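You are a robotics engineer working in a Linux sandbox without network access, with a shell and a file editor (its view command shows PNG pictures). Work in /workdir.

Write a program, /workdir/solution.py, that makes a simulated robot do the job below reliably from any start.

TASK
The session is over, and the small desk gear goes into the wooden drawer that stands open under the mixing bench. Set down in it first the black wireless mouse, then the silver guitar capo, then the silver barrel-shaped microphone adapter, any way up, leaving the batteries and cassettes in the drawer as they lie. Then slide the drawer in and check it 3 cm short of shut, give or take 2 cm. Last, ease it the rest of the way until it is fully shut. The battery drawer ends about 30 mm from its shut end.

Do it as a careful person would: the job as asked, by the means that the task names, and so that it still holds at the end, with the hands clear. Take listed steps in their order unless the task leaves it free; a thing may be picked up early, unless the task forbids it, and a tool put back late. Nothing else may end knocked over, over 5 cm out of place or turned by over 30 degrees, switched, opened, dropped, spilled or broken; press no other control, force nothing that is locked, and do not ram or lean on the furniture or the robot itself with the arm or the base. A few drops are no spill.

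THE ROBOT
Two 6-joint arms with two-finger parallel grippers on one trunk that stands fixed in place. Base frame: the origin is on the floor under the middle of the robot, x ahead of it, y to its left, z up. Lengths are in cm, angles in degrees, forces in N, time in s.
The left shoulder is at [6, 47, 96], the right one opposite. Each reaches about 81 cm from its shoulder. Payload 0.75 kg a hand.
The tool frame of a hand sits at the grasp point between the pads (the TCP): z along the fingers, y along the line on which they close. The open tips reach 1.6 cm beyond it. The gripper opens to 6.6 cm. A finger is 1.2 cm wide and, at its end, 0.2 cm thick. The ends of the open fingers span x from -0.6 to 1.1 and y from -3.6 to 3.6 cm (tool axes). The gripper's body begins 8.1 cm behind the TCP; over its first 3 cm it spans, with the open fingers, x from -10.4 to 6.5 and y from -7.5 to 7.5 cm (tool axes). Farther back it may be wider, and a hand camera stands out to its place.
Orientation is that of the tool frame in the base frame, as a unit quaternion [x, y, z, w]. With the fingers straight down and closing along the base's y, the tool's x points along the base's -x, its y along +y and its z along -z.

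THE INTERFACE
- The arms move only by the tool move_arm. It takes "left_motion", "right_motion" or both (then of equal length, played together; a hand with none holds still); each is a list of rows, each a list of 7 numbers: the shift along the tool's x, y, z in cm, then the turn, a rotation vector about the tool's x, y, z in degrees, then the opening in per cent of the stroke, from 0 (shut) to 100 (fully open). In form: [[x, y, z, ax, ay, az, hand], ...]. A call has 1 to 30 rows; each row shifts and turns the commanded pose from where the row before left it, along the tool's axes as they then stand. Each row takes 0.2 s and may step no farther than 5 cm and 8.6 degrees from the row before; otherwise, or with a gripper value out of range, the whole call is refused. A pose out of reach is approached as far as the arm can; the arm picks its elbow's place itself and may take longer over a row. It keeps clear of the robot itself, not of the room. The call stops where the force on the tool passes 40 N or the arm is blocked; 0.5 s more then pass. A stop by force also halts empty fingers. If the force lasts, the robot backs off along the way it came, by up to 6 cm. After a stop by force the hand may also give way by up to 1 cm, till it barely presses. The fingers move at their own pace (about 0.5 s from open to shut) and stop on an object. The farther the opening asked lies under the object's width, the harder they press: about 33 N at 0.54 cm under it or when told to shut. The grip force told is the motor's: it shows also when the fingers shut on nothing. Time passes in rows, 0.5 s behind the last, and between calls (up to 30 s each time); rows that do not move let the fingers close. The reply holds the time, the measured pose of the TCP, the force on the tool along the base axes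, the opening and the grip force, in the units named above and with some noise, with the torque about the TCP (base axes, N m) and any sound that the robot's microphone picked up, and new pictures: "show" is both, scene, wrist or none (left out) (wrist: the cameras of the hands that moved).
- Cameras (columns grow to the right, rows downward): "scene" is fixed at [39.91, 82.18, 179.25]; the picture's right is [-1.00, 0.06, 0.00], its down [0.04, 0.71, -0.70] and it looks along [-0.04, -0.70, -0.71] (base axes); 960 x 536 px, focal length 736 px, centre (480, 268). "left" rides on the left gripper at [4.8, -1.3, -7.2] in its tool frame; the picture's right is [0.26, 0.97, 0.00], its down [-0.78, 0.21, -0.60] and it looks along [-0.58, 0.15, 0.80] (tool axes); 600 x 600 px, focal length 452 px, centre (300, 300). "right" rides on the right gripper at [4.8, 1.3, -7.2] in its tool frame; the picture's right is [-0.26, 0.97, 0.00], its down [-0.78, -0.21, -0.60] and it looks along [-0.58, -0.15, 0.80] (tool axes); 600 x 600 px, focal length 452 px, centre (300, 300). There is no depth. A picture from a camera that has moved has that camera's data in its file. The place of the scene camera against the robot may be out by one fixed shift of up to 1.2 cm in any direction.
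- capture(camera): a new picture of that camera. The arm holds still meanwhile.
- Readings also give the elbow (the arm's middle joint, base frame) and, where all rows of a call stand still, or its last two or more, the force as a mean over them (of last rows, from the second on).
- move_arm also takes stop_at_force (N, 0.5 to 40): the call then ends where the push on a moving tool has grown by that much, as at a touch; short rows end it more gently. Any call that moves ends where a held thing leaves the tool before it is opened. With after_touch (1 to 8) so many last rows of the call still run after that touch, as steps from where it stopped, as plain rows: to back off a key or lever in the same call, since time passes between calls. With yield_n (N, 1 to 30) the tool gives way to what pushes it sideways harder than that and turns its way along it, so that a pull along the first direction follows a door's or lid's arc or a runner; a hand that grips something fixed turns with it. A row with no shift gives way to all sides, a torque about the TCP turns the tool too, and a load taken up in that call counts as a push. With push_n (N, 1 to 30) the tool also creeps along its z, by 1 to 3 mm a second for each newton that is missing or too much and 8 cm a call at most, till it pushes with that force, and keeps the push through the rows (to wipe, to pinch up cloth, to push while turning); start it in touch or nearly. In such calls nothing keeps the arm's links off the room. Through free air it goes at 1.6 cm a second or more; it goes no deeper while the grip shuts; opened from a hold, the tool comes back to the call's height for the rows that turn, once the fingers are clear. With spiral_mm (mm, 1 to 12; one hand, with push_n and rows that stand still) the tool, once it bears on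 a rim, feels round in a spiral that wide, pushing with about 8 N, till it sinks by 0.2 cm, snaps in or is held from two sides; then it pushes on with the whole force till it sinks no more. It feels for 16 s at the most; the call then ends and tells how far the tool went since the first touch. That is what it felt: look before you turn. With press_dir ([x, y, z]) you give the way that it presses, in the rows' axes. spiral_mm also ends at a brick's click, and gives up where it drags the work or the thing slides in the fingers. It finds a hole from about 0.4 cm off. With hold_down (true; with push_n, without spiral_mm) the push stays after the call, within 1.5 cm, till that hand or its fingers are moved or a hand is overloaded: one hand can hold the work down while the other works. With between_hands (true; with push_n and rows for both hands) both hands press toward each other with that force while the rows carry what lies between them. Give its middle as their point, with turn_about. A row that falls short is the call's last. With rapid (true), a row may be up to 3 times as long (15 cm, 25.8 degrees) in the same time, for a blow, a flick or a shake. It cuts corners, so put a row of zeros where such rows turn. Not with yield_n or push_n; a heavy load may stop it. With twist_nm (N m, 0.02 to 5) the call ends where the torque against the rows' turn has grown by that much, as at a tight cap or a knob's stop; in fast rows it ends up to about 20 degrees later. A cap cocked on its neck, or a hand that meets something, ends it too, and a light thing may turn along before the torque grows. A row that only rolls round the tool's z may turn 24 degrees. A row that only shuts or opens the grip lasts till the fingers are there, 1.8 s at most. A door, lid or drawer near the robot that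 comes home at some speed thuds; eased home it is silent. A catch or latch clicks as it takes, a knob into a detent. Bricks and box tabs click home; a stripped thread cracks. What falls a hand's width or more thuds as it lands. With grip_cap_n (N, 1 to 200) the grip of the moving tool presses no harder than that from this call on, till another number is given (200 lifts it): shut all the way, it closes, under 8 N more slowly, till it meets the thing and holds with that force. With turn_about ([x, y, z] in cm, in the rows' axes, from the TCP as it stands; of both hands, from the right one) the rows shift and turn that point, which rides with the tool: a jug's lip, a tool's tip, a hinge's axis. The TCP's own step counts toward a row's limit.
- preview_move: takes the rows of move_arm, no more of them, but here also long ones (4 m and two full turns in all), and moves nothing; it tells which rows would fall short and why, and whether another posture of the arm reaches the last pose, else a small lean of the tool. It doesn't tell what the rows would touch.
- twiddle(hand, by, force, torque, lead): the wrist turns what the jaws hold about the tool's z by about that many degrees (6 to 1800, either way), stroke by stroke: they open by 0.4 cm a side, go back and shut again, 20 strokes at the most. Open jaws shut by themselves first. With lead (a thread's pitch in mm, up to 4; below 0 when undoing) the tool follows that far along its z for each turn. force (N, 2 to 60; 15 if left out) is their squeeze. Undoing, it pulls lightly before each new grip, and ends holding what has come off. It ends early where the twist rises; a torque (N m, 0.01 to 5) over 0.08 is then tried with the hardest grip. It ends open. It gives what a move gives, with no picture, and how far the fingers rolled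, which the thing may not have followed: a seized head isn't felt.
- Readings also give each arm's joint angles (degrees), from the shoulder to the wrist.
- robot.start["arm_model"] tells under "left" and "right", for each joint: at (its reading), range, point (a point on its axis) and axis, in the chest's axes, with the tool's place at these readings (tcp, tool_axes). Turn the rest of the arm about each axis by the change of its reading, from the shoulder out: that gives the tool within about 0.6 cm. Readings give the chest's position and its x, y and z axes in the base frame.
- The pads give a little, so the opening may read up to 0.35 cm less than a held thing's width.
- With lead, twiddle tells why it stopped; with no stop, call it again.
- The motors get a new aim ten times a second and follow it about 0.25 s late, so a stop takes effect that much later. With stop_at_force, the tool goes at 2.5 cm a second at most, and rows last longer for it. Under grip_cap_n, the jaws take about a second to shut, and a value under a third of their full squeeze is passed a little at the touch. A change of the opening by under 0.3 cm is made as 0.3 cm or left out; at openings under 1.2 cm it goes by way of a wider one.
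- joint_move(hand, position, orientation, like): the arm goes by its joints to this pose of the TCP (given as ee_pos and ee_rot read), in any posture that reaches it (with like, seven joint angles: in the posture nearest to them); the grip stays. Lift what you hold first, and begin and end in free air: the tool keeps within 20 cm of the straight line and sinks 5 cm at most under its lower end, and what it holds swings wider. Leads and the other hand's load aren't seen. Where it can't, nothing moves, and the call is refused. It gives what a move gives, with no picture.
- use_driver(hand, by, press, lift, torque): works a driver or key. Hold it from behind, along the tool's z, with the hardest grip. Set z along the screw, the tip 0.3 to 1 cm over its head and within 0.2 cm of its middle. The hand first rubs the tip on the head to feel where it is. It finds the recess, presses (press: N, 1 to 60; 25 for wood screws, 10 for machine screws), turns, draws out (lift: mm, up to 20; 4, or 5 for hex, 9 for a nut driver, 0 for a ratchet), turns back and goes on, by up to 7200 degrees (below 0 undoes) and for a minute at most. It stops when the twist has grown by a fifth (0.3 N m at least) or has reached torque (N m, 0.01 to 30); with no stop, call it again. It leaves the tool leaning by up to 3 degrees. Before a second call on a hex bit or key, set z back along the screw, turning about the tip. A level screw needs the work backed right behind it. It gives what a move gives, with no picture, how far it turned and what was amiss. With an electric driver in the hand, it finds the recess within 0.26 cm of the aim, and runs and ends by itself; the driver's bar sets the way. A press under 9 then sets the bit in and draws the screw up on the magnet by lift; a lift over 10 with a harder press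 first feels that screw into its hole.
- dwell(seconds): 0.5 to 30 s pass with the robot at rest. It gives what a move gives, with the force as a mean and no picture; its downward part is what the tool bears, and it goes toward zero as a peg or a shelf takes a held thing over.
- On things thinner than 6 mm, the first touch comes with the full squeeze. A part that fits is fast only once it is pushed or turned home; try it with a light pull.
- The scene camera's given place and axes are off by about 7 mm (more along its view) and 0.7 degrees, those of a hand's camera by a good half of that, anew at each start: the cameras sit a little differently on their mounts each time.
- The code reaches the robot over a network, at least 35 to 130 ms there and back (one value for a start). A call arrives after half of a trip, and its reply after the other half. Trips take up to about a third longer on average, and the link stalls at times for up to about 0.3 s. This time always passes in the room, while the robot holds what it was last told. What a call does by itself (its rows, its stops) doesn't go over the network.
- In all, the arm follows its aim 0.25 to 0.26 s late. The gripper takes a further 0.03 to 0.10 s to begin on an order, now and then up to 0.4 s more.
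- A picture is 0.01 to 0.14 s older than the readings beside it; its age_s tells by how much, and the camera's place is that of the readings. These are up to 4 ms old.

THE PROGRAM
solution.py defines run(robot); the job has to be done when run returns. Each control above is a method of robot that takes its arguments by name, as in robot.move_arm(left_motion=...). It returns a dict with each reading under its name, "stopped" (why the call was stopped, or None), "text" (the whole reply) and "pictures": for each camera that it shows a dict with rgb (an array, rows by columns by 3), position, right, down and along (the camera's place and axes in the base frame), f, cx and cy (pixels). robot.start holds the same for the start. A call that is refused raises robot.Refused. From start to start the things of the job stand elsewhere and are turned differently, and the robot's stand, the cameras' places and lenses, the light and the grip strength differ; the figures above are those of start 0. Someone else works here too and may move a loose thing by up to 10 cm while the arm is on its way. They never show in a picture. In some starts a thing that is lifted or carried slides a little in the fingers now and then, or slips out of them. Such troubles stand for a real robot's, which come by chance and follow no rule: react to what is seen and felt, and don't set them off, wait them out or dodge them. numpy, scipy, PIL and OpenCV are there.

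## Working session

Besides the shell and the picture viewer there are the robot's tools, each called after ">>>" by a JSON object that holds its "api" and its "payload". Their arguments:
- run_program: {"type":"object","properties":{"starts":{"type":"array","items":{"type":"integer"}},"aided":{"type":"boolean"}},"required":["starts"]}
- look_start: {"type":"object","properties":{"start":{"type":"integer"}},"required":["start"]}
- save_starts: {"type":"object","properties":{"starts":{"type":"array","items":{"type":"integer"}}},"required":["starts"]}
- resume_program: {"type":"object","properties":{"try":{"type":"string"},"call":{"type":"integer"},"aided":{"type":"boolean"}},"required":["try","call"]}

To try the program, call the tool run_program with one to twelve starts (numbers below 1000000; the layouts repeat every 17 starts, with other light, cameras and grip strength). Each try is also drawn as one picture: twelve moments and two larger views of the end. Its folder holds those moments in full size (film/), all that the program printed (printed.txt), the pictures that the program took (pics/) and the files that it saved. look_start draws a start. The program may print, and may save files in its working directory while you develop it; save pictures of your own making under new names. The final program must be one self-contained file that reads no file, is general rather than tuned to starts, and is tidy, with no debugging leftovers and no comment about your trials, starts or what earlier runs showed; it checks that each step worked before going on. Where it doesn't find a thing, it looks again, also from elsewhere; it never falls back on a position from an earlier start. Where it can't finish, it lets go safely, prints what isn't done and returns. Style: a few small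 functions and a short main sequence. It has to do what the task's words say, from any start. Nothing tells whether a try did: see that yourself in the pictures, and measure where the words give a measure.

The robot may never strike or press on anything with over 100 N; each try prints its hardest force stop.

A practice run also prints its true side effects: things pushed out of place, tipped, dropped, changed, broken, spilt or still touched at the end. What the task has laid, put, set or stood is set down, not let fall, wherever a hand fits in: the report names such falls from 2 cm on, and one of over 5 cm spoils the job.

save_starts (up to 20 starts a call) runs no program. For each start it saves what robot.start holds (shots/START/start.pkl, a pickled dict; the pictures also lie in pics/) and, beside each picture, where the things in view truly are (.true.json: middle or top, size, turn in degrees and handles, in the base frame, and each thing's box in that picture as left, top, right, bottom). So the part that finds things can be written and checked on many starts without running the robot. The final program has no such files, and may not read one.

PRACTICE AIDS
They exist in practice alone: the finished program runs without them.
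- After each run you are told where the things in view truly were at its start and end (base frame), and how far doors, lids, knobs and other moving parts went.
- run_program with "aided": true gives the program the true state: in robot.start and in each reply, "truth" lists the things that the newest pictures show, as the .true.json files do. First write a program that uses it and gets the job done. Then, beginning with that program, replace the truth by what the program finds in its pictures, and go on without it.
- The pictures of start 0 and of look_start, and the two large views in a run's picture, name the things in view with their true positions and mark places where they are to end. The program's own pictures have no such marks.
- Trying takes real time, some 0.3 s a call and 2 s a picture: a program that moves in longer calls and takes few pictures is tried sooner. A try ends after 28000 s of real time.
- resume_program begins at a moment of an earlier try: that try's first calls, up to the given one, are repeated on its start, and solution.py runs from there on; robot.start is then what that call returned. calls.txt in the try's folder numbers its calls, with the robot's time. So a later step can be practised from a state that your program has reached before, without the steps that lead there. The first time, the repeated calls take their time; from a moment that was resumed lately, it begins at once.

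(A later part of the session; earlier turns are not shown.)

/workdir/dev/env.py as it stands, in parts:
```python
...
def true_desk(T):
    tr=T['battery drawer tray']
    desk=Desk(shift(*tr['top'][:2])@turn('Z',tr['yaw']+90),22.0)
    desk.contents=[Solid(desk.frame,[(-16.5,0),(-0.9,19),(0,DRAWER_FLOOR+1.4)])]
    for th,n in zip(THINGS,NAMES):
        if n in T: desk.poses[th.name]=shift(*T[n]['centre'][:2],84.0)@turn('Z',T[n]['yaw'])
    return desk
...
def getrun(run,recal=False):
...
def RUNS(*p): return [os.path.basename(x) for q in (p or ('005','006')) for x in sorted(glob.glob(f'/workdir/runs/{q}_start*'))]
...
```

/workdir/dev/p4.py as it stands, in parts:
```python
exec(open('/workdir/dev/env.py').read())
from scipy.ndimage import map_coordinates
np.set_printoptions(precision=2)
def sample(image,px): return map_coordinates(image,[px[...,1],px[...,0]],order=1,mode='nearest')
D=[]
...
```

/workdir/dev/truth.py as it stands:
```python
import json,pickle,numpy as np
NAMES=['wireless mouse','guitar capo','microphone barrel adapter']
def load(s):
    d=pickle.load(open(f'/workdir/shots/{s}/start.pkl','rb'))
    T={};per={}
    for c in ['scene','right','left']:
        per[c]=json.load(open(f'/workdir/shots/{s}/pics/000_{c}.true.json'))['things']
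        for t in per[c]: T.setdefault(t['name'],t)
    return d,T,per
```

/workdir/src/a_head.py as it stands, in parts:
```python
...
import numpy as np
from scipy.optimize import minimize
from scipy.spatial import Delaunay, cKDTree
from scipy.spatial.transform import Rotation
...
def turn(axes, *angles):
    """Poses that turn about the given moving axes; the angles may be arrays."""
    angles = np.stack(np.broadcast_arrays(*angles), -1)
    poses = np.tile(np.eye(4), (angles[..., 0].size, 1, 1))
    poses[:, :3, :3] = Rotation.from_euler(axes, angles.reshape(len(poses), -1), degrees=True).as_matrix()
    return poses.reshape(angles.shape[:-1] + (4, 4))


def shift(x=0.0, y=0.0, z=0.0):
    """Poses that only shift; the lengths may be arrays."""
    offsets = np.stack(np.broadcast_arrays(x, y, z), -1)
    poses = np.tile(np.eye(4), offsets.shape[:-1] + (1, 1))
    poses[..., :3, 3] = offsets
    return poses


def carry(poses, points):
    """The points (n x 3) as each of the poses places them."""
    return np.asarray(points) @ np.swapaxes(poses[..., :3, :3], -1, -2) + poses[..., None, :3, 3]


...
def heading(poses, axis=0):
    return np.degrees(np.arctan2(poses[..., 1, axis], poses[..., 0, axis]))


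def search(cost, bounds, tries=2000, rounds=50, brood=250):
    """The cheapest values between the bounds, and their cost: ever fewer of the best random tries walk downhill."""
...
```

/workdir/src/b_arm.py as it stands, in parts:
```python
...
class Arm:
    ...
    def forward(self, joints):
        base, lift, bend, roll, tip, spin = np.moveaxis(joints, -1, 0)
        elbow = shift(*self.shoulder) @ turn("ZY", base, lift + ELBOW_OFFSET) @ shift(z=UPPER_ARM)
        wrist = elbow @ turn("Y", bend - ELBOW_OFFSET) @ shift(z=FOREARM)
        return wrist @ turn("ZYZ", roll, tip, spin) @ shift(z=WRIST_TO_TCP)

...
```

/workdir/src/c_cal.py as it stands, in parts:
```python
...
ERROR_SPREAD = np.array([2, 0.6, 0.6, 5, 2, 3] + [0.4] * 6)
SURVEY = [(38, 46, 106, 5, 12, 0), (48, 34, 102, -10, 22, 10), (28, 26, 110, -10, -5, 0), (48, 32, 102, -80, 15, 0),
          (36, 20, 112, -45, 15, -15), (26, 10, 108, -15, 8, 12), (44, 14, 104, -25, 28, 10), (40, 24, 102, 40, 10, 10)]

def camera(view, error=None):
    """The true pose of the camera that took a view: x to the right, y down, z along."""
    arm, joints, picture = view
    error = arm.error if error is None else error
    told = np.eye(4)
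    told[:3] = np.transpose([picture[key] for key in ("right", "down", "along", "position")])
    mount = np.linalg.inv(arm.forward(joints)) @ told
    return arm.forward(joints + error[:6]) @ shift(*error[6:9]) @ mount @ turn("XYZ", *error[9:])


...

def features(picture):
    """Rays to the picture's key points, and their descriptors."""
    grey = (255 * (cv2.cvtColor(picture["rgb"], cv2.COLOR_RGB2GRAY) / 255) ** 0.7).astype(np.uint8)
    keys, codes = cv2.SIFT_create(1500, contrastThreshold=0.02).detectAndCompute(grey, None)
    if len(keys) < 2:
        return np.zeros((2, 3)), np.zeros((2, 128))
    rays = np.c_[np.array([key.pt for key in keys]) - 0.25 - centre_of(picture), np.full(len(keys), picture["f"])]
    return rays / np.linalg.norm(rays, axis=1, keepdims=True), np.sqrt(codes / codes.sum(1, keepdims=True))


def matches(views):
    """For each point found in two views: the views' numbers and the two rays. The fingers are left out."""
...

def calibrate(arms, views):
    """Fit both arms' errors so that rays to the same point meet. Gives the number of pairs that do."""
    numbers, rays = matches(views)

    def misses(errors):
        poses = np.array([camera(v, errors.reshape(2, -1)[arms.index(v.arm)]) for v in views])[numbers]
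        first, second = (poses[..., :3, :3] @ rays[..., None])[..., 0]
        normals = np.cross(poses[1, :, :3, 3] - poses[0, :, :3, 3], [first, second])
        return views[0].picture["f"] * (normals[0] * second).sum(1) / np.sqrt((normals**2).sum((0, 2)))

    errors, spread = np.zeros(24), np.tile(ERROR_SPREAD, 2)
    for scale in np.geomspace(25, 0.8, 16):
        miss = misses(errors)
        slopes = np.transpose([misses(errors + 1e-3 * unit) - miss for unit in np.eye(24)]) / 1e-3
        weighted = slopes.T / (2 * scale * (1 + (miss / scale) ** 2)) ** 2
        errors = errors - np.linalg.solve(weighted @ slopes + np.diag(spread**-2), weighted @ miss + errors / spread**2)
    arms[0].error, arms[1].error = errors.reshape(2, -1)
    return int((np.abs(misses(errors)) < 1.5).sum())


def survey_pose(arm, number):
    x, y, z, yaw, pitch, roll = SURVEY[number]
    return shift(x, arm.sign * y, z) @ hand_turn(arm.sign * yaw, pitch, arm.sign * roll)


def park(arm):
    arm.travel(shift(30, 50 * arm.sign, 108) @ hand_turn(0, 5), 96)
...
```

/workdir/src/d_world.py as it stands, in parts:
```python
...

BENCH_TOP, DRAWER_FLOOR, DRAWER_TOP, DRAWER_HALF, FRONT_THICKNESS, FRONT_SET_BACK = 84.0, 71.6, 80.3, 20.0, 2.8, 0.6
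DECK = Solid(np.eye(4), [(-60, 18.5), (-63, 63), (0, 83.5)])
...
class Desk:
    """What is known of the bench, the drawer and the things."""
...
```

View /workdir/dev/m1.png

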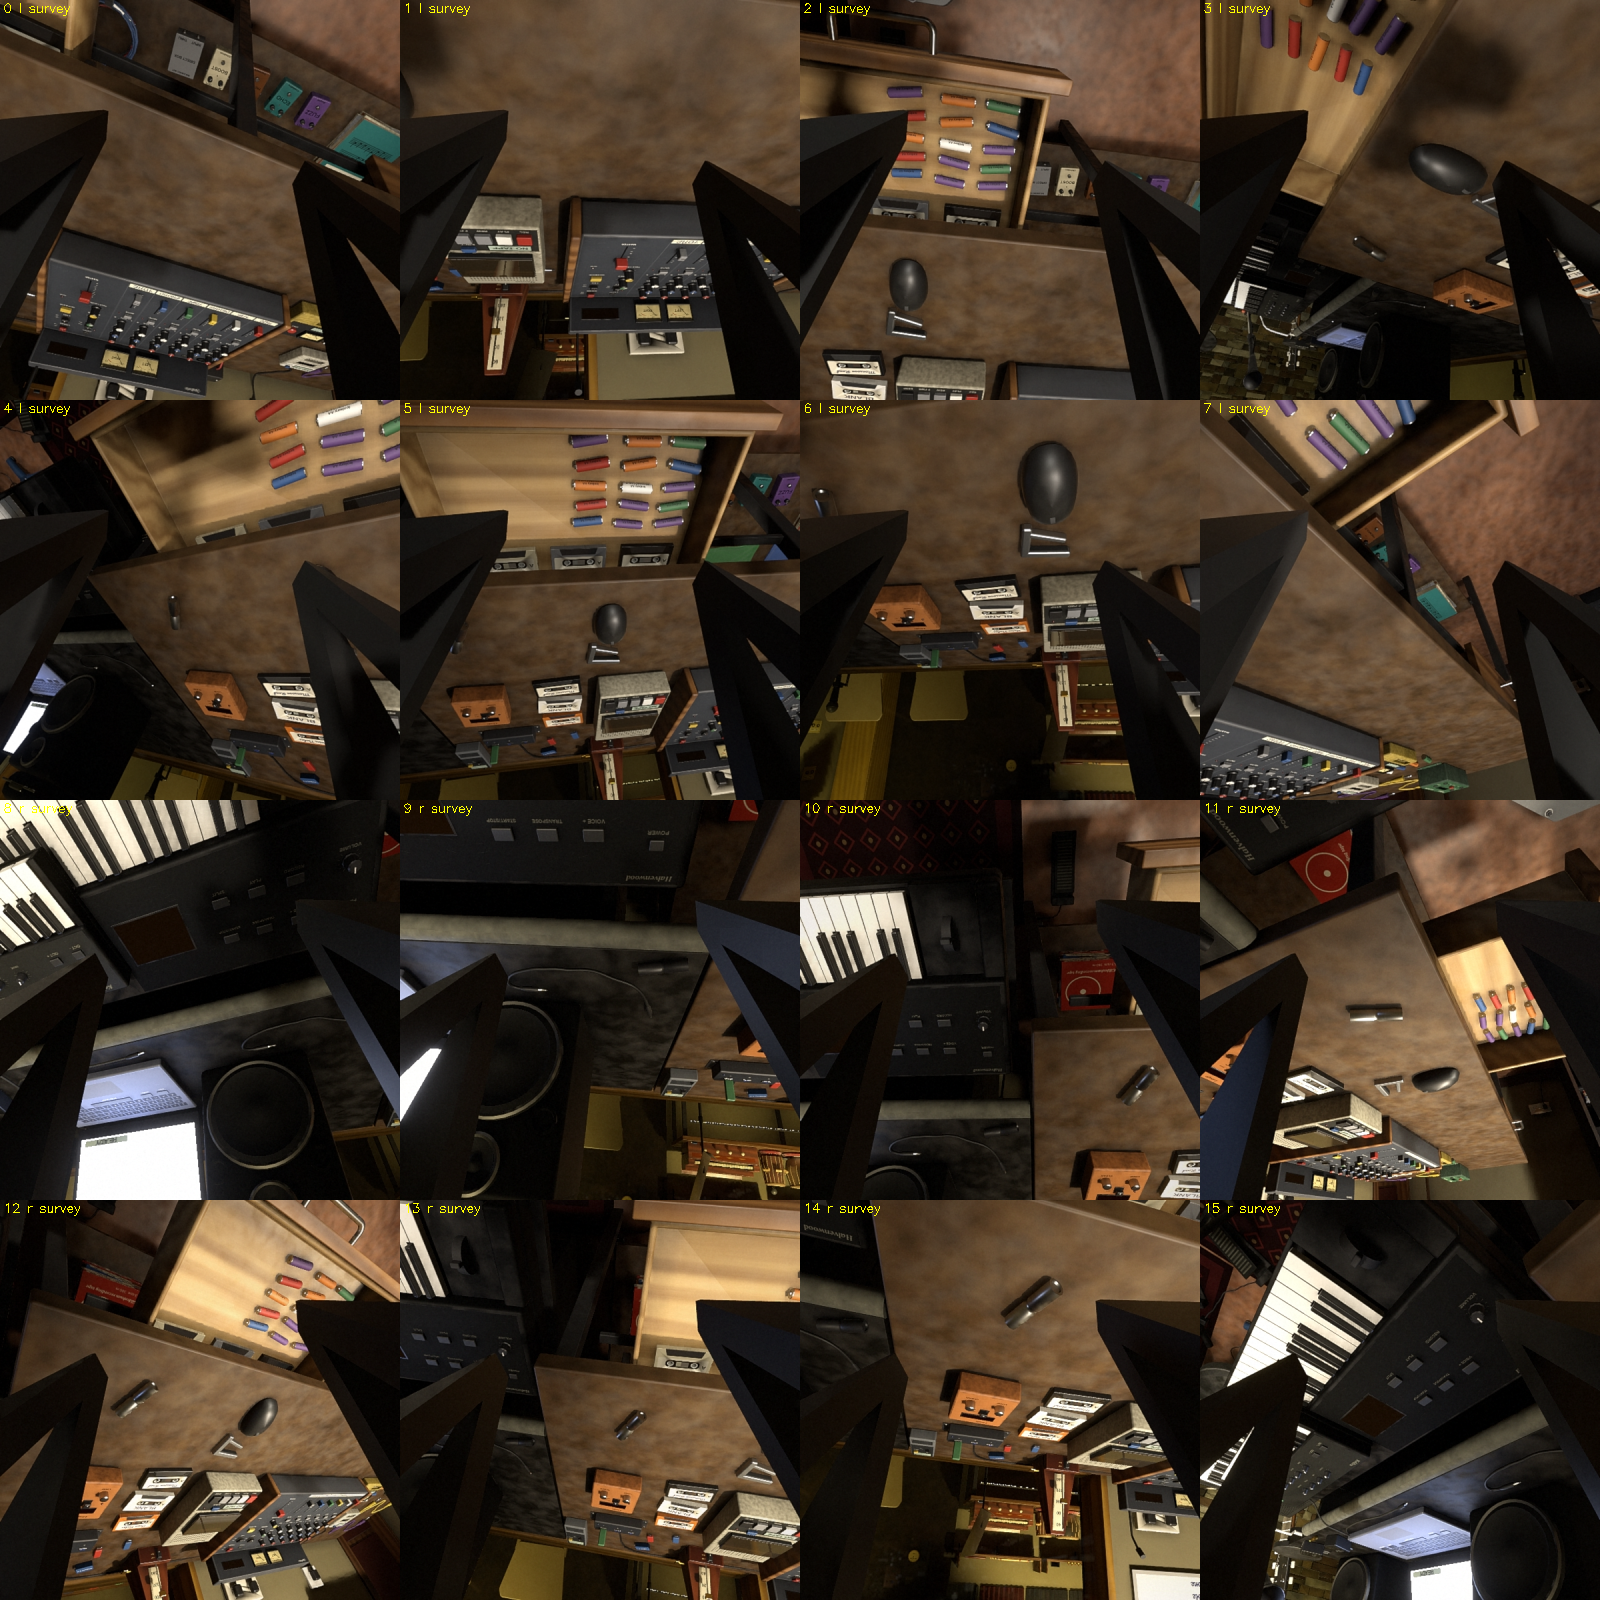

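```bash
cd /workdir && cat > dev/q1.py <<'E'
exec(open('/workdir/dev/env.py').read())
for s in range(17):
    d,T,per=load(s); desk=true_desk(T); Bi=np.linalg.inv(desk.frame)
    print(s,desk.frame[:2,3],heading(desk.frame).round(1),T['battery drawer']['now'],' | '.join('%s %s %4.0f'%(n,(Bi@p)[:2,3],heading(Bi@p)) for n,p in desk.poses.items()), 'scene',d['pictures']['scene']['position'])
E
python dev/q1.py; cat dev/p1.py | head -40; ls runs/006_start2
```

```text
0 [49.8 -8. ] 0.0 22.0 mouse [10.3 27.6]  148 | capo [14.2 -3.7]   72 | adapter [ 16.8 -12.2] -169 scene [ 39.9  82.2 179.2]
1 [54.8  7. ] 0.0 22.0 mouse [20.1 21.6]  114 | capo [4.9 1.2]  177 | adapter [  6.3 -22.1]   52 scene [ 56.2  99.9 161.1]
2 [49.8 12. ] 0.0 22.0 mouse [9.6 4.9]  -87 | capo [18.7  4.7]  -97 | adapter [ 10.3 -19.8]  156 scene [ 44.1 -47.6 157.1]
3 [49.8  2. ] 0.0 22.0 mouse [10.3 24.8]  100 | capo [16.5 -9.6] -168 | adapter [ 3.1 -2.4] -159 scene [ 37.4  81.9 141. ]
4 [ 49.8 -18. ] 0.0 22.0 mouse [12.5 25.5]   76 | capo [13.9  0. ]  125 | adapter [  9.5 -17.9]  -52 scene [ 34.7  95.6 159.5]
5 [49.8  2. ] 0.0 22.0 mouse [14.7 25.3]   81 | capo [ 9.9 -6.9] -137 | adapter [ 17.9 -16.8] -112 scene [ 38.8 102.4 164.4]
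6 [54.8  2. ] 0.0 22.0 mouse [14.2 16.1] -108 | capo [ 10.1 -12.5] -145 | adapter [  6.6 -22.2]   13 scene [ 39.6  82.8 177.4]
7 [59.8 -8. ] 0.0 22.0 mouse [ 5.5 21.3] -124 | capo [ 7.  -1.7]   71 | adapter [  5.5 -11.7]  169 scene [ 46.8 -54.9 168.7]
8 [49.8  2. ] 0.0 22.0 mouse [ 6.  27.5] -108 | capo [ 14.5 -12.4]   83 | adapter [  7.3 -20.5]   80 scene [ 29.5 -73.1 137.3]
9 [55.  29.6] 45.0 22.0 mouse [ 5.4 21.9]  155 | capo [20.4  0.6]   20 | adapter [  9.7 -12.4]  100 scene [115.2 -33.7 153.9]
10 [49.8 -3. ] 0.0 22.0 mouse [11.7 26.8] -150 | capo [ 16.2 -11.1]  -17 | adapter [  7.2 -14.6] -122 scene [ 42.3 -93.  169.7]
11 [49.8  2. ] 0.0 22.0 mouse [ 5.8 26.2]  167 | capo [6.1 9.4]   10 | adapter [ 15.  -13.6]  141 scene [ 37.9  80.5 196.1]
12 [ 54.8 -13. ] 0.0 22.0 mouse [ 7.5 22.1]  157 | capo [13.5 -3.9]   99 | adapter [ 15.7 -14. ]  133 scene [  13.3 -128.8  199.8]
13 [54.8 -3. ] 0.0 22.0 mouse [6.9 6.6] -161 | capo [ 3.9 -3.9]   -6 | adapter [  6.9 -20.5]   58 scene [ 39.3 -89.5 176.3]
14 [49.8  2. ] 0.0 22.0 mouse [21. 20.]  107 | capo [15.7 -8.7] -129 | adapter [ 6.  -8.2]   -1 scene [ 47.  102.1 162.6]
15 [ 54.8 -13. ] 0.0 22.0 mouse [ 6.6 25.2] -139 | capo [ 6.2 -0.4]  102 | adapter [19.2 -5.5]  125 scene [ 15.3  81.3 173.9]
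16 [ 49.8 -18. ] 0.0 22.0 mouse [ 9.  20.1]  -93 | capo [  7.1 -11.5]  -65 | adapter [15.9 -0.5]   39 scene [-42.  -40.5 145.8]
exec(open('/workdir/dev/env.py').read())
def onplane(view,px,z):
    c=camera(view); r=np.concatenate([(px-centre_of(view.picture))/view.picture['f'],np.ones(px.shape[:-1]+(1,))],-1)@c[:3,:3].T
    return c[:3,3]+r*((z-c[2,3])/np.minimum(r[...,2],-1e-3))[...,None]
rows=[]
for run in RUNS():
    arms,views,V,B=getrun(run)
    if run not in sys.argv[1:]: continue
    ims=[]
    segs=[]
    for v in views[:16]:
        g=(255*(cv2.cvtColor(v.picture['rgb'],cv2.COLOR_RGB2GRAY)/255)**0.6).astype(np.uint8)
        l=cv2.createLineSegmentDetector().detect(g)[0].reshape(-1,2,2); segs.append(l[np.linalg.norm(l[:,0]-l[:,1],axis=1)>25])
    for z in (84,80.3,79.4):
        im=np.zeros((600,600),np.float32)
        for v,l in zip(views,segs):
            p=carry(np.linalg.inv(B),onplane(v,l,z).reshape(-1,3))[:,:2].reshape(-1,2,2); t=np.zeros((600,600),np.uint8)
            for a,b in p:
                if np.abs([a,b]).max()<150: cv2.line(t,(int(300-a[1]*8),int(250-a[0]*8)),(int(300-b[1]*8),int(250-b[0]*8)),255,1,cv2.LINE_AA)
            im+=t*0.3
        ims.append(np.clip(im,0,255).astype(np.uint8))
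    rows.append(np.hstack(ims))
cv2.imwrite('/workdir/dev/m1.png',np.vstack(rows))
cal.npy
calls.txt
film
film.png
log.pkl
out.txt
pics
printed.txt
solution.py
```

```bash
cd /workdir && python - <<'E'
import re
s=open('src/c_cal.py').read()
old=s[s.index('def camera(view'):s.index('def features(picture)')]
new='''def mount(view, error):
    """The camera's pose in the tool frame: x to the right, y down, z along."""
    told = np.eye(4)
    told[:3] = np.transpose([view.picture[key] for key in ("right", "down", "along", "position")])
    return shift(*error[6:9]) @ np.linalg.inv(view.arm.forward(view.joints)) @ told @ turn("XYZ", *error[9:])


def camera(view, error=None):
    error = view.arm.error if error is None else error
    return view.arm.forward(view.joints + error[:6]) @ mount(view, error)


def project(view, points, pose=None):
    """Columns and rows of the points in a view."""
    seen = carry(np.linalg.inv(camera(view) if pose is None else pose), points)
    return seen[..., :2] / np.maximum(seen[..., 2:], 0.5) * view.picture["f"] + centre_of(view.picture)


def centre_of(picture):
    return np.array([picture["cx"], picture["cy"]]) - 0.5


def sample(image, pixels, outside=0.0):
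    return map_coordinates(image, [pixels[..., 1], pixels[..., 0]], order=1, cval=outside)


def brightness(picture):
    return np.log(cv2.cvtColor(picture["rgb"], cv2.COLOR_RGB2GRAY) + np.float32(5))


def find_tips(views):
    """Where the open fingertips show in an arm's views: their dark rims stay while all else changes."""
    image = cv2.GaussianBlur(np.mean([brightness(view.picture) for view in views], 0), (0, 0), 1.0)
    told = mount(views[0], np.zeros(12))
    rim = np.vstack([np.linspace(a, b, count, endpoint=False) for a, b, count in zip(RIM, RIM[1:], (20, 14, 2, 20))])

    def cost(offsets):
        total = 0
        for side in (1, -1):
            pixels = project(views[0], rim * (1, side, 1) + offsets[:, None], told)
            along = np.gradient(pixels, axis=-2)
            across = 1.5 * along[..., ::-1] * (side, -side) / np.linalg.norm(along, axis=-1, keepdims=True)
            total += (sample(image, pixels - across) - sample(image, pixels + across)).mean(-1)
        return total

    return project(views[0], OPEN_TIPS + search(cost, [(-0.9, 0.9)] * 3, 3000, 20)[0], told)


'''
s=s.replace(old,new)
s=s.replace('''SURVEY = [''','''RIM = np.array([(-0.68, 3.3, -1.37), (-0.09, 3.3, 1.63), (0.92, 3.3, 1.63), (0.92, 3.46, 1.63), (1.33, 4.34, -0.37)])
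OPEN_TIPS = np.array([(0.5, 3.3, 1.6), (0.5, -3.3, 1.6)])
SURVEY = [''')
old=s[s.index('def calibrate(arms'):s.index('def survey_pose')]
new='''def calibrate(arms, views):
    """Fit both arms' errors so that rays to the same point meet and the fingertips show where they are."""
    numbers, rays = matches(views)
    own = [[view for view in views if view.arm is arm] for arm in arms]
    tips = [find_tips(part) for part in own]

    def misses(errors):
        errors = errors.reshape(2, -1)
        poses = np.array([camera(view, errors[arms.index(view.arm)]) for view in views])[numbers]
        first, second = (poses[..., :3, :3] @ rays[..., None])[..., 0]
        normals = np.cross(poses[1, :, :3, 3] - poses[0, :, :3, 3], [first, second])
        apart = views[0].picture["f"] * (normals[0] * second).sum(1) / np.sqrt((normals**2).sum((0, 2)))
        beside = [project(part[0], OPEN_TIPS, mount(part[0], error)) - seen for part, error, seen in zip(own, errors, tips)]
        return np.append(apart, beside)

    errors, spread = np.zeros(24), np.tile(ERROR_SPREAD, 2)
    for scale in np.geomspace(25, 0.8, 16):
        miss = misses(errors)
        slopes = np.transpose([misses(errors + 1e-3 * unit) - miss for unit in np.eye(24)]) / 1e-3
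        weighted = slopes.T * np.append((2 * scale * (1 + (miss[:-8] / scale) ** 2)) ** -2, np.ones(8))
        errors = errors - np.linalg.solve(weighted @ slopes + np.diag(spread**-2), weighted @ miss + errors / spread**2)
    arms[0].error, arms[1].error = errors.reshape(2, -1)
    return int((np.abs(misses(errors)) < 1.5).sum())


'''
s=s.replace(old,new)
open('src/c_cal.py','w').write(s)
s=open('src/a_head.py').read()
s=s.replace("from scipy.optimize import minimize\n","from scipy.ndimage import map_coordinates\nfrom scipy.optimize import minimize\n")
open('src/a_head.py','w').write(s)
E
cat > dev/q2.py <<'E'
exec(open('/workdir/dev/env.py').read())
np.set_printoptions(precision=2)
for run in RUNS():
    arms,views,V,B=getrun(run); old=[a.error.copy() for a in arms]
    t=time.time(); n=calibrate(arms,views[:16]); print(run,n,'%.1fs'%(time.time()-t))
    for a,o in zip(arms,old): print('   ',o,'\n   ',a.error)
    np.save(f'/workdir/runs/{run}/cal_old.npy',old); np.save(f'/workdir/runs/{run}/cal.npy',[a.error for a in arms])
E
python dev/q2.py; cat dev/p2.py dev/p3.py | head -80
```

```text
005_start0 1567 4.2s
    [-0.07  0.14 -0.3  -0.39 -0.82  5.46  0.27  0.29 -0.81  0.11  0.1   0.17] 
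    [-0.1   0.03 -0.27 -0.38 -0.8   5.49  0.33  0.08 -0.79  0.1   0.27  0.14]
    [-1.37  0.05 -0.03  3.46  0.06 -2.05  0.18  0.18  0.51 -0.18 -0.31 -0.3 ] 
    [-1.31 -0.03 -0.04  3.42  0.05 -2.28  0.31  0.13  0.63 -0.19 -0.45 -0.13]
005_start5 1412 3.4s
    [ 0.97 -0.64  0.15 -1.32 -0.06 -3.46  0.66 -0.24 -0.75 -0.46 -0.14 -0.18] 
    [ 0.9  -0.61  0.04 -1.32  0.05 -3.55  0.54 -0.19 -0.88 -0.48 -0.22 -0.14]
    [ 1.17 -0.42 -0.48 -2.28 -1.65  2.03 -0.21 -0.06  0.13  0.62  0.22  0.21] 
    [ 1.2  -0.52 -0.48 -2.27 -1.55  2.17 -0.26 -0.12 -0.12  0.66  0.29  0.08]
006_start1 1190 3.7s
    [ 0.68 -0.17  0.28 -1.79 -0.71 -3.93 -0.33 -0.09  0.31 -0.12  0.15  0.04] 
    [ 0.59 -0.14  0.27 -1.79 -0.71 -3.91 -0.31 -0.06  0.33 -0.12  0.14  0.02]
    [-0.43 -0.13 -0.14  1.85 -0.79  2.09 -0.12  0.27 -0.08 -0.04  0.19  0.16] 
    [-0.54 -0.26 -0.04  1.83 -0.81  2.18  0.01  0.38 -0.05  0.01  0.18  0.07]
006_start12 1346 3.7s
    [-0.57  0.05  0.17  1.02 -2.23  3.34  0.43 -0.16 -0.23 -0.13 -0.15 -0.03] 
    [-0.68  0.21  0.07  1.04 -2.28  3.35  0.42 -0.08 -0.1  -0.12 -0.2  -0.05]
    [-1.4   0.02 -0.12  3.44 -0.04 -0.32  0.15  0.09 -0.38 -0.01 -0.07 -0.06] 
    [-1.48 -0.03 -0.05  3.42 -0.1  -0.31  0.26  0.25 -0.21  0.   -0.17 -0.07]
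006_start15 1567 3.3s
    [ 0.04 -0.28  0.08 -2.    0.68  1.67 -0.05 -0.54  0.27  0.17 -0.56 -0.31] 
    [ 0.02 -0.29  0.04 -1.99  0.71  1.55  0.05 -0.41  0.24  0.18 -0.69 -0.21]
    [-0.95 -0.14  0.21  0.25  3.86 -0.51 -0.34  0.22  0.41 -0.11 -0.04 -0.09] 
    [-0.92 -0.22  0.24  0.24  3.88 -0.55 -0.32  0.32  0.41 -0.11 -0.12 -0.05]
006_start2 1241 4.1s
    [ 0.78 -0.16  0.38 -2.    0.15 -2.84 -0.02 -0.1  -0.2  -0.39 -0.1  -0.13] 
    [ 0.88 -0.03  0.3  -1.99  0.13 -2.87 -0.02 -0.09 -0.12 -0.39 -0.16 -0.1 ]
    [ 0.21 -0.1   0.02 -0.1  -0.16 -1.15 -0.27  0.03 -0.05  0.13 -0.13 -0.13] 
    [ 0.25  0.13 -0.1  -0.09 -0.21 -1.24 -0.37 -0.07 -0.01  0.09 -0.1  -0.05]
006_start3 1277 3.7s
    [ 0.69 -0.03  0.07  0.72  2.03  1.01 -0.63  0.15 -0.11  0.14 -0.28 -0.18] 
    [ 0.68  0.02  0.02  0.71  2.06  1.03 -0.6   0.55 -0.1   0.1  -0.48 -0.18]
    [ 2.76  0.25 -0.27 -6.02 -1.42 -3.16 -0.01  0.17 -0.04 -0.23  0.11 -0.01] 
    [ 2.8   0.25 -0.28 -6.01 -1.38 -3.24 -0.06  0.05 -0.16 -0.23  0.14  0.05]
006_start4 1155 3.8s
    [-0.75 -0.28 -0.28  1.84 -1.54 -0.67 -0.29 -0.04  0.56 -0.14  0.22  0.16] 
    [-0.85 -0.16 -0.26  1.82 -1.61 -0.55 -0.4  -0.    0.54 -0.16  0.25  0.07]
    [-2.39 -0.52 -0.01  6.67  0.11  2.92  0.22 -0.1  -0.26  0.18 -0.02  0.08] 
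    [-2.53 -0.57  0.02  6.67  0.1   2.97  0.34 -0.18 -0.2   0.23  0.04  0.03]
006_start7 1504 3.8s
    [ 1.13 -0.05 -0.06 -3.68 -1.35 -1.41 -0.15 -0.18  0.05  0.07 -0.28 -0.23] 
    [ 1.2   0.02 -0.09 -3.68 -1.36 -1.53 -0.18 -0.1   0.04  0.09 -0.39 -0.14]
    [-1.11 -0.03 -0.1   3.6  -1.14 -1.5   0.41 -0.23 -0.18 -0.37  0.14  0.12] 
    [-1.08  0.1  -0.15  3.61 -1.15 -1.48  0.27 -0.23 -0.17 -0.4   0.2   0.1 ]
006_start9 1406 3.9s
    [ 1.06  0.31 -0.13 -2.29  1.49  0.77  0.39 -0.1  -0.82 -0.02  0.03  0.03] 
    [ 1.31  0.29 -0.13 -2.31  1.52  0.79  0.5   0.01 -0.81  0.01 -0.    0.  ]
    [ 1.71  0.47 -0.47 -4.25 -0.31  0.84 -0.04 -0.03 -0.04 -0.51  0.02  0.04] 
    [ 1.93  0.76 -0.62 -4.25 -0.41  0.77 -0.25 -0.25 -0.07 -0.5   0.08  0.08]
exec(open('/workdir/dev/env.py').read())
ims=[];labs=[]
for run in RUNS()[:10:2]:
    arms,views,V,B=getrun(run)
    for a in arms:
        vs=[v for v in views if v and v.arm is a][:8]
        m=np.mean([np.log(cv2.cvtColor(v.picture['rgb'],cv2.COLOR_RGB2GRAY)+5.) for v in vs],0)
        m=cv2.normalize(m,None,0,255,cv2.NORM_MINMAX).astype(np.uint8)
        v=vs[0]; H=a.forward(v.joints+a.error[:6])
        big=cv2.cvtColor(cv2.resize(m,None,fx=2,fy=2,interpolation=cv2.INTER_CUBIC),cv2.COLOR_GRAY2RGB)
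        for s in(1,-1):
            px=project(v,carry(H,[(-1.65,3.3*s,-4.3),(0,3.3*s,1.6),(1,3.3*s,1.6),(2.8,3.3*s,-3.5)]))*2+.5
            for p,q in zip(px[:-1],px[1:]):
                for t in np.linspace(0,1,int(np.linalg.norm(p-q)/14)+1): cv2.circle(big,tuple((p+t*(q-p)).round().astype(int)),1,(255,0,0),-1)
        for s in(1,-1):
            c=(project(v,carry(H,[(0.5,3.3*s,1.2)]))[0]*2).astype(int)
            ims.append(big[c[1]-130:c[1]+170,c[0]-150:c[0]+150]); labs.append(run[4:]+a.side[0]+str(a.error[6:9]))
o=np.arange(20).reshape(5,4).T.ravel()
sheet([ims[i] for i in o],[labs[i] for i in o],5,300,'/workdir/dev/m1.png')
exec(open('/workdir/dev/env.py').read())
ims=[[] for _ in range(6)];labs=[[] for _ in range(6)]
for run in RUNS():
    arms,views,V,B=getrun(run)
    for k,th in enumerate(THINGS):
        i=[i for i,v in enumerate(V) if v['tag']=='look '+th.name][int(sys.argv[1])]
        P,_=tpose(V[i],th); c=project(views[i],[P[:3,3]+(0,0,1)])[0].astype(int)
        im=cv2.getRectSubPix(views[i].picture['rgb'],(240,240),tuple(map(float,np.clip(c,0,599))))
        f=cv2.GaussianBlur(im.astype(np.float32),(0,0),1.2)+3; ch=np.log(f[...,0]/f[...,2])
        ims[2*k].append((255*(im/255)**0.7).astype(np.uint8)); ims[2*k+1].append(np.clip(ch*200+40,0,255).astype(np.uint8)); labs[2*k].append(run[4:]); labs[2*k+1].append('')
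sheet(sum(ims,[]),sum(labs,[]),10,190,'/workdir/dev/m1.png')
```

```bash
cd /workdir && cat > dev/q3.py <<'E'
exec(open('/workdir/dev/env.py').read())
np.set_printoptions(precision=2)
# where do the lines lie, with the true frame: accumulate (u,z) and (v,z) votes
def edges_of(view):
    grey=(255*(cv2.cvtColor(view.picture['rgb'],cv2.COLOR_RGB2GRAY)/255)**0.6).astype(np.uint8)
    l=cv2.createLineSegmentDetector().detect(grey)[0].reshape(-1,2,2); l=l[np.linalg.norm(l[:,0]-l[:,1],axis=1)>25]
    c=camera(view); r=np.concatenate([(l-centre_of(view.picture))/view.picture['f'],np.ones((len(l),2,1))],-1)@c[:3,:3].T
    return np.broadcast_to(c[:3,3],r.shape),r
A=np.zeros((2,260,500)); zs=88-np.arange(260)*0.1; A2=np.zeros((2,260,500))
for run in RUNS():
    arms,views,V,B=getrun(run); Bi=np.linalg.inv(B)
    for v,w in zip(views,V):
        if v is None: continue
        late=w['tag'] in('look 0','look front0')
        if w['tag'] in('look 3','look front3'): continue
        o,r=edges_of(v); o=carry(Bi,o.reshape(-1,3)).reshape(o.shape); r=r@Bi[:3,:3].T
        ok=(r[...,2]<-0.2).all(1); o,r=o[ok],r[ok]
        for i,z in enumerate(zs):
            p=o+r*((z-o[...,2])/r[...,2])[...,None]; d=np.abs(p[:,0]-p[:,1]); m=p.mean(1)
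            for ax,(lo,sel) in enumerate([(-30,np.abs(m[:,1])<22),(-25,(m[:,0]>-20)&(m[:,0]<0))]):
                g=sel&(d[:,ax]<0.03*d[:,1-ax]); j=np.round((m[g,ax]-lo)*10).astype(int); k=(j>=0)&(j<500)
                np.add.at((A2 if late else A)[ax,i],j[k],np.sqrt(d[g,1-ax][k]))
def show(a):
    a=cv2.GaussianBlur(a,(0,0),1); return cv2.resize((255*(a/a.max())).astype(np.uint8),None,fx=3,fy=2)
from scipy.ndimage import maximum_filter
for nm,a,lo in (('u',A[0],-30),('v',A[1],-25),('u shut',A2[0],-30)):
    a=cv2.GaussianBlur(a,(0,0),1.2); i,j=np.nonzero((a==maximum_filter(a,7))&(a>0.3*a.max())); o=np.argsort(-a[i,j])[:14]
    print(nm,[(round(lo+j[k]/10,1),round(zs[i[k]],1),int(a[i[k],j[k]])) for k in o])
cv2.imwrite('dev/m1.png',np.vstack([show(A[0]),show(A[1]),show(A2[0])]))
E
python dev/q3.py | sed 's/np.float64//g'
```

```text
u [((0.5), (80.6), 186), ((0.5), (83.7), 174), ((-18.6), (79.3), 123), ((-18.9), (79.9), 121), ((3.3), (71.2), 119), ((3.1), (72.4), 115), ((2.5), (73.3), 114), ((2.2), (76.6), 111), ((1.8), (77.3), 110), ((4.4), (72.7), 107), ((3.1), (75.0), 106), ((1.3), (75.1), 106), ((0.2), (78.8), 103), ((-0.9), (81.1), 102)]
v [((-20.8), (79.3), 75), ((-20.1), (71.8), 49), ((20.7), (79.1), 45), ((-20.8), (70.9), 36), ((-20.7), (70.3), 31), ((-22.0), (76.3), 27), ((-22.8), (76.2), 26), ((-22.5), (75.6), 25), ((-17.2), (82.7), 24), ((-19.4), (81.8), 24), ((-22.3), (75.0), 24), ((-20.5), (82.1), 23), ((-18.1), (81.7), 23), ((-19.7), (77.7), 22)]
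u shut [((1.4), (69.8), 18), ((0.7), (70.3), 18), ((3.3), (65.2), 16), ((0.3), (72.0), 15), ((0.9), (70.9), 15), ((2.9), (66.1), 15), ((0.0), (72.7), 15), ((-0.6), (71.4), 14), ((-0.4), (73.6), 13), ((-1.4), (72.0), 13), ((-0.6), (74.2), 12), ((2.4), (68.9), 12), ((2.0), (68.5), 12), ((0.2), (84.0), 12)]
```

View /workdir/dev/m1.png

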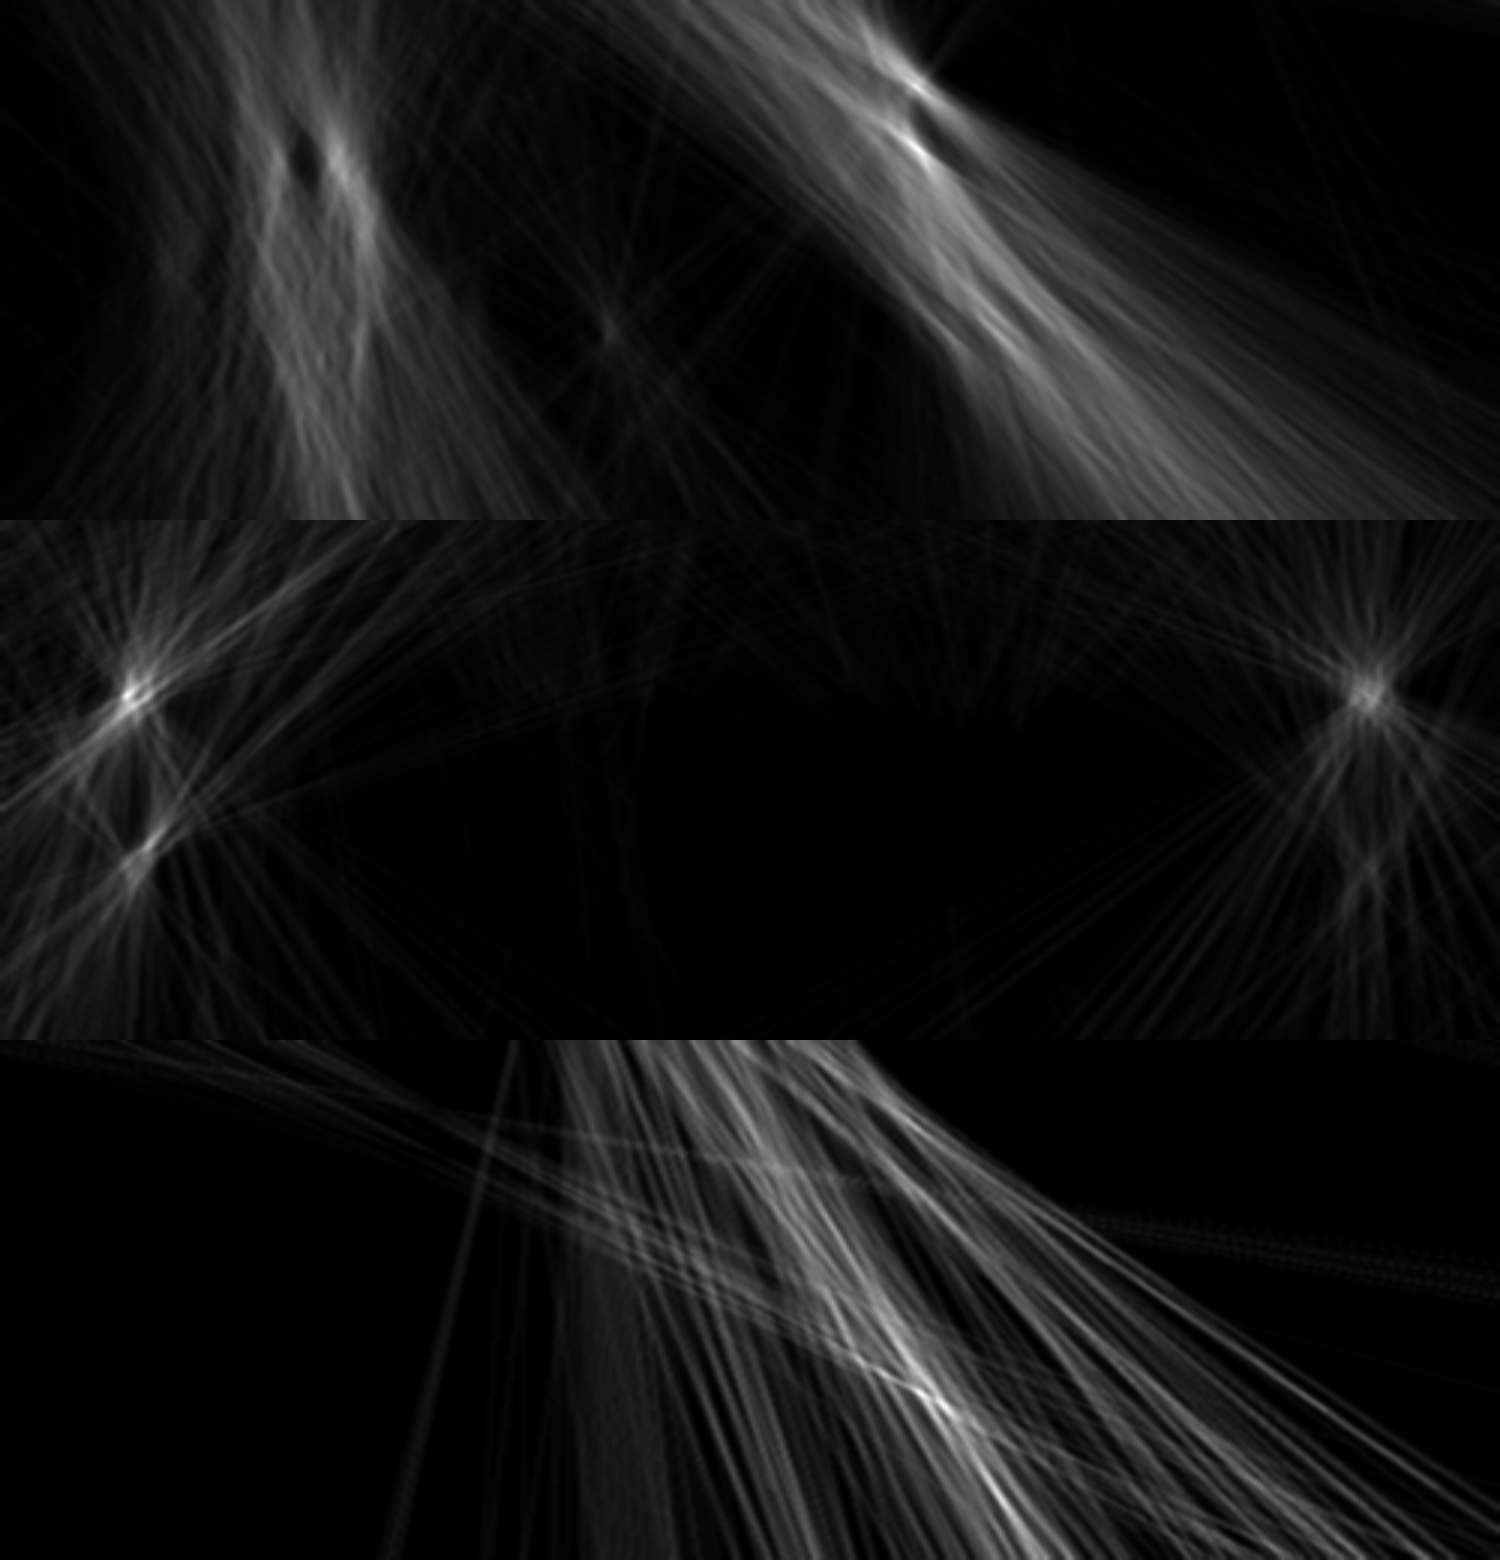

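```bash
cd /workdir && cat > src/f_desk.py <<'E'


# ---------------------------------------------------------------- seeing the bench and the drawer


def straight_edges(views):
    """The straight edges seen from above: for both ends of each, the camera's place and a ray that sinks by 1."""
    places, rays = [], []
    for view in views:
        grey = (255 * (cv2.cvtColor(view.picture["rgb"], cv2.COLOR_RGB2GRAY) / 255) ** 0.6).astype(np.uint8)
        ends = cv2.createLineSegmentDetector().detect(grey)[0]
        ends = np.zeros((0, 2, 2)) if ends is None else ends.reshape(-1, 2, 2)
        ends = ends[np.linalg.norm(ends[:, 0] - ends[:, 1], axis=1) > 35] - centre_of(view.picture)
        found = np.insert(ends / view.picture["f"], 2, 1, axis=2) @ camera(view)[:3, :3].T
        rays += list(found[(found[..., 2] < -0.3).all(1)].reshape(-1, 3))
        places += [camera(view)[:3, 3]] * (len(rays) - len(places))
    places, rays = np.reshape(places, (-1, 3)), np.reshape(rays, (-1, 3))
    return places, rays / -rays[:, 2:]


def at_height(edges, height):
    places, rays = edges
    return places + rays * (places[:, 2:] - height)


def support(edges, frames, lines, blur):
    """How much of the edges runs along level lines: each is a height, the axis it crosses, where, and its span."""
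    total = 0
    for height, axis, place, low, high in lines:
        ends = carry(np.linalg.inv(frames), at_height(edges, height))
        place, low, high = (np.reshape(value, (-1, 1)) for value in (place, low, high))
        off, along = (ends[..., axis] - place) / blur, np.clip(ends[..., 1 - axis], low, high)
        length = np.abs(along[..., ::2] - along[..., 1::2])
        total += (np.sqrt(length) * np.exp(-(off[..., ::2] ** 2 + off[..., 1::2] ** 2) / 2)).sum(-1)
    return total


def desk_lines(opening):
    front, half = FRONT_SET_BACK - opening, DRAWER_HALF
    bench = [(BENCH_TOP, 0, 0, -60, 60), (BENCH_TOP - 3, 0, 0, -60, 60)]
    fronts = [(DRAWER_TOP - lower, 0, front + back, -half - 3, half + 3) for lower, back in ((0, 0), (0, 2), (0.9, 2.8))]
    sides = [(height, 1, side * (half + out), front, 0) for side in (1, -1)
             for height, out in ((DRAWER_TOP - 0.9, 0.8), (DRAWER_TOP - 0.9, 0), (DRAWER_FLOOR, 0))]
    return bench, fronts, sides


def find_desk(views):
    """The bench with its open drawer, or None. Any edge may be the bench's; the drawer has to fit to it."""
    edges = straight_edges(views)
    first, second = at_height(edges, BENCH_TOP).reshape(-1, 2, 3).transpose(1, 0, 2)
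    yaws = np.degrees(np.arctan2(*(second - first).T[1::-1])) % 180 - 90
    distances = (turn("Z", yaws)[:, :3, 0] * first).sum(1)
    guesses = np.c_[yaws, distances][(distances > 30) & (distances < 75)]

    def frames(yaw, distance, side=0.0):
        return turn("Z", yaw) @ shift(distance, side)

    def fit(yaw, distance, side, opening, blur):
        return support(edges, frames(yaw, distance, side), sum(desk_lines(opening), []), blur)

    found, sides, openings = [], np.arange(-45, 45, 0.5), np.arange(8, 32, 0.5)
    for yaw, distance in guesses[np.argsort(-support(edges, frames(*guesses.T), desk_lines(0)[0], 0.6))[:40]]:
        side = sides[support(edges, frames(yaw, distance, sides), desk_lines(20)[2], 0.6).argmax()]
        opening = openings[support(edges, frames(yaw, distance, side), desk_lines(openings)[1], 0.6).argmax()]
        found.append((yaw, distance, side, opening))
    if not found:
        return None
    best = np.array(found[fit(*np.transpose(found), 0.6).argmax()])
    best = search(lambda values: -fit(*values.T, 0.35), np.c_[best - 2, best + 2], 300, 20, 60)[0]
    parts = [support(edges, frames(*best[:3]), lines, 0.5)[0] for lines in desk_lines(best[3])]
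    print(np.array(parts))
    return Desk(frames(*best[:3]), best[3]) if min(parts) > 12 else None
E
sed -i 's/84.0, 71.6, 80.3, 20.0, 2.8, 0.6/84.0, 71.6, 80.3, 20.0, 2.8, 0.4/' src/d_world.py
cat > dev/q4.py <<'E'
exec(open('/workdir/dev/env.py').read())
np.set_printoptions(precision=2)
for run in RUNS():
    arms,views,V,B=getrun(run); t=time.time()
    d=find_desk(views[:16]); E=np.linalg.inv(B)@d.frame
    print(run,E[:2,3],heading(E).round(2),d.opening.round(2),'%.1fs'%(time.time()-t))
E
python dev/q4.py
```

```text
[272.74 218.85 101.97]
005_start0 [0.26 0.01] -0.28 21.6 3.5s
[208.76 187.53 102.05]
005_start5 [0.9  0.51] 0.45 21.9 3.5s
[231.62 229.76  86.49]
006_start1 [0.23 0.05] 0.15 21.59 3.3s
[266.59 211.3   98.11]
006_start12 [ 0.19 -0.09] -0.31 21.52 3.1s
[261.64 193.1  105.64]
006_start15 [-0.82 -0.58] -0.84 21.65 3.4s
[191.78 172.15  88.71]
006_start2 [-0.   -0.07] 0.2 21.64 3.5s
[219.35 133.61 103.06]
006_start3 [-0.06  0.31] 0.75 21.66 3.3s
[246.72 169.6   92.03]
006_start4 [ 0.54 -0.04] -0.44 21.8 3.2s
[256.1  154.56 126.1 ]
006_start7 [0.27 0.03] -0.11 21.53 3.6s
[131.76 157.93 103.09]
006_start9 [-0.28  0.55] 0.38 21.45 3.7s
```

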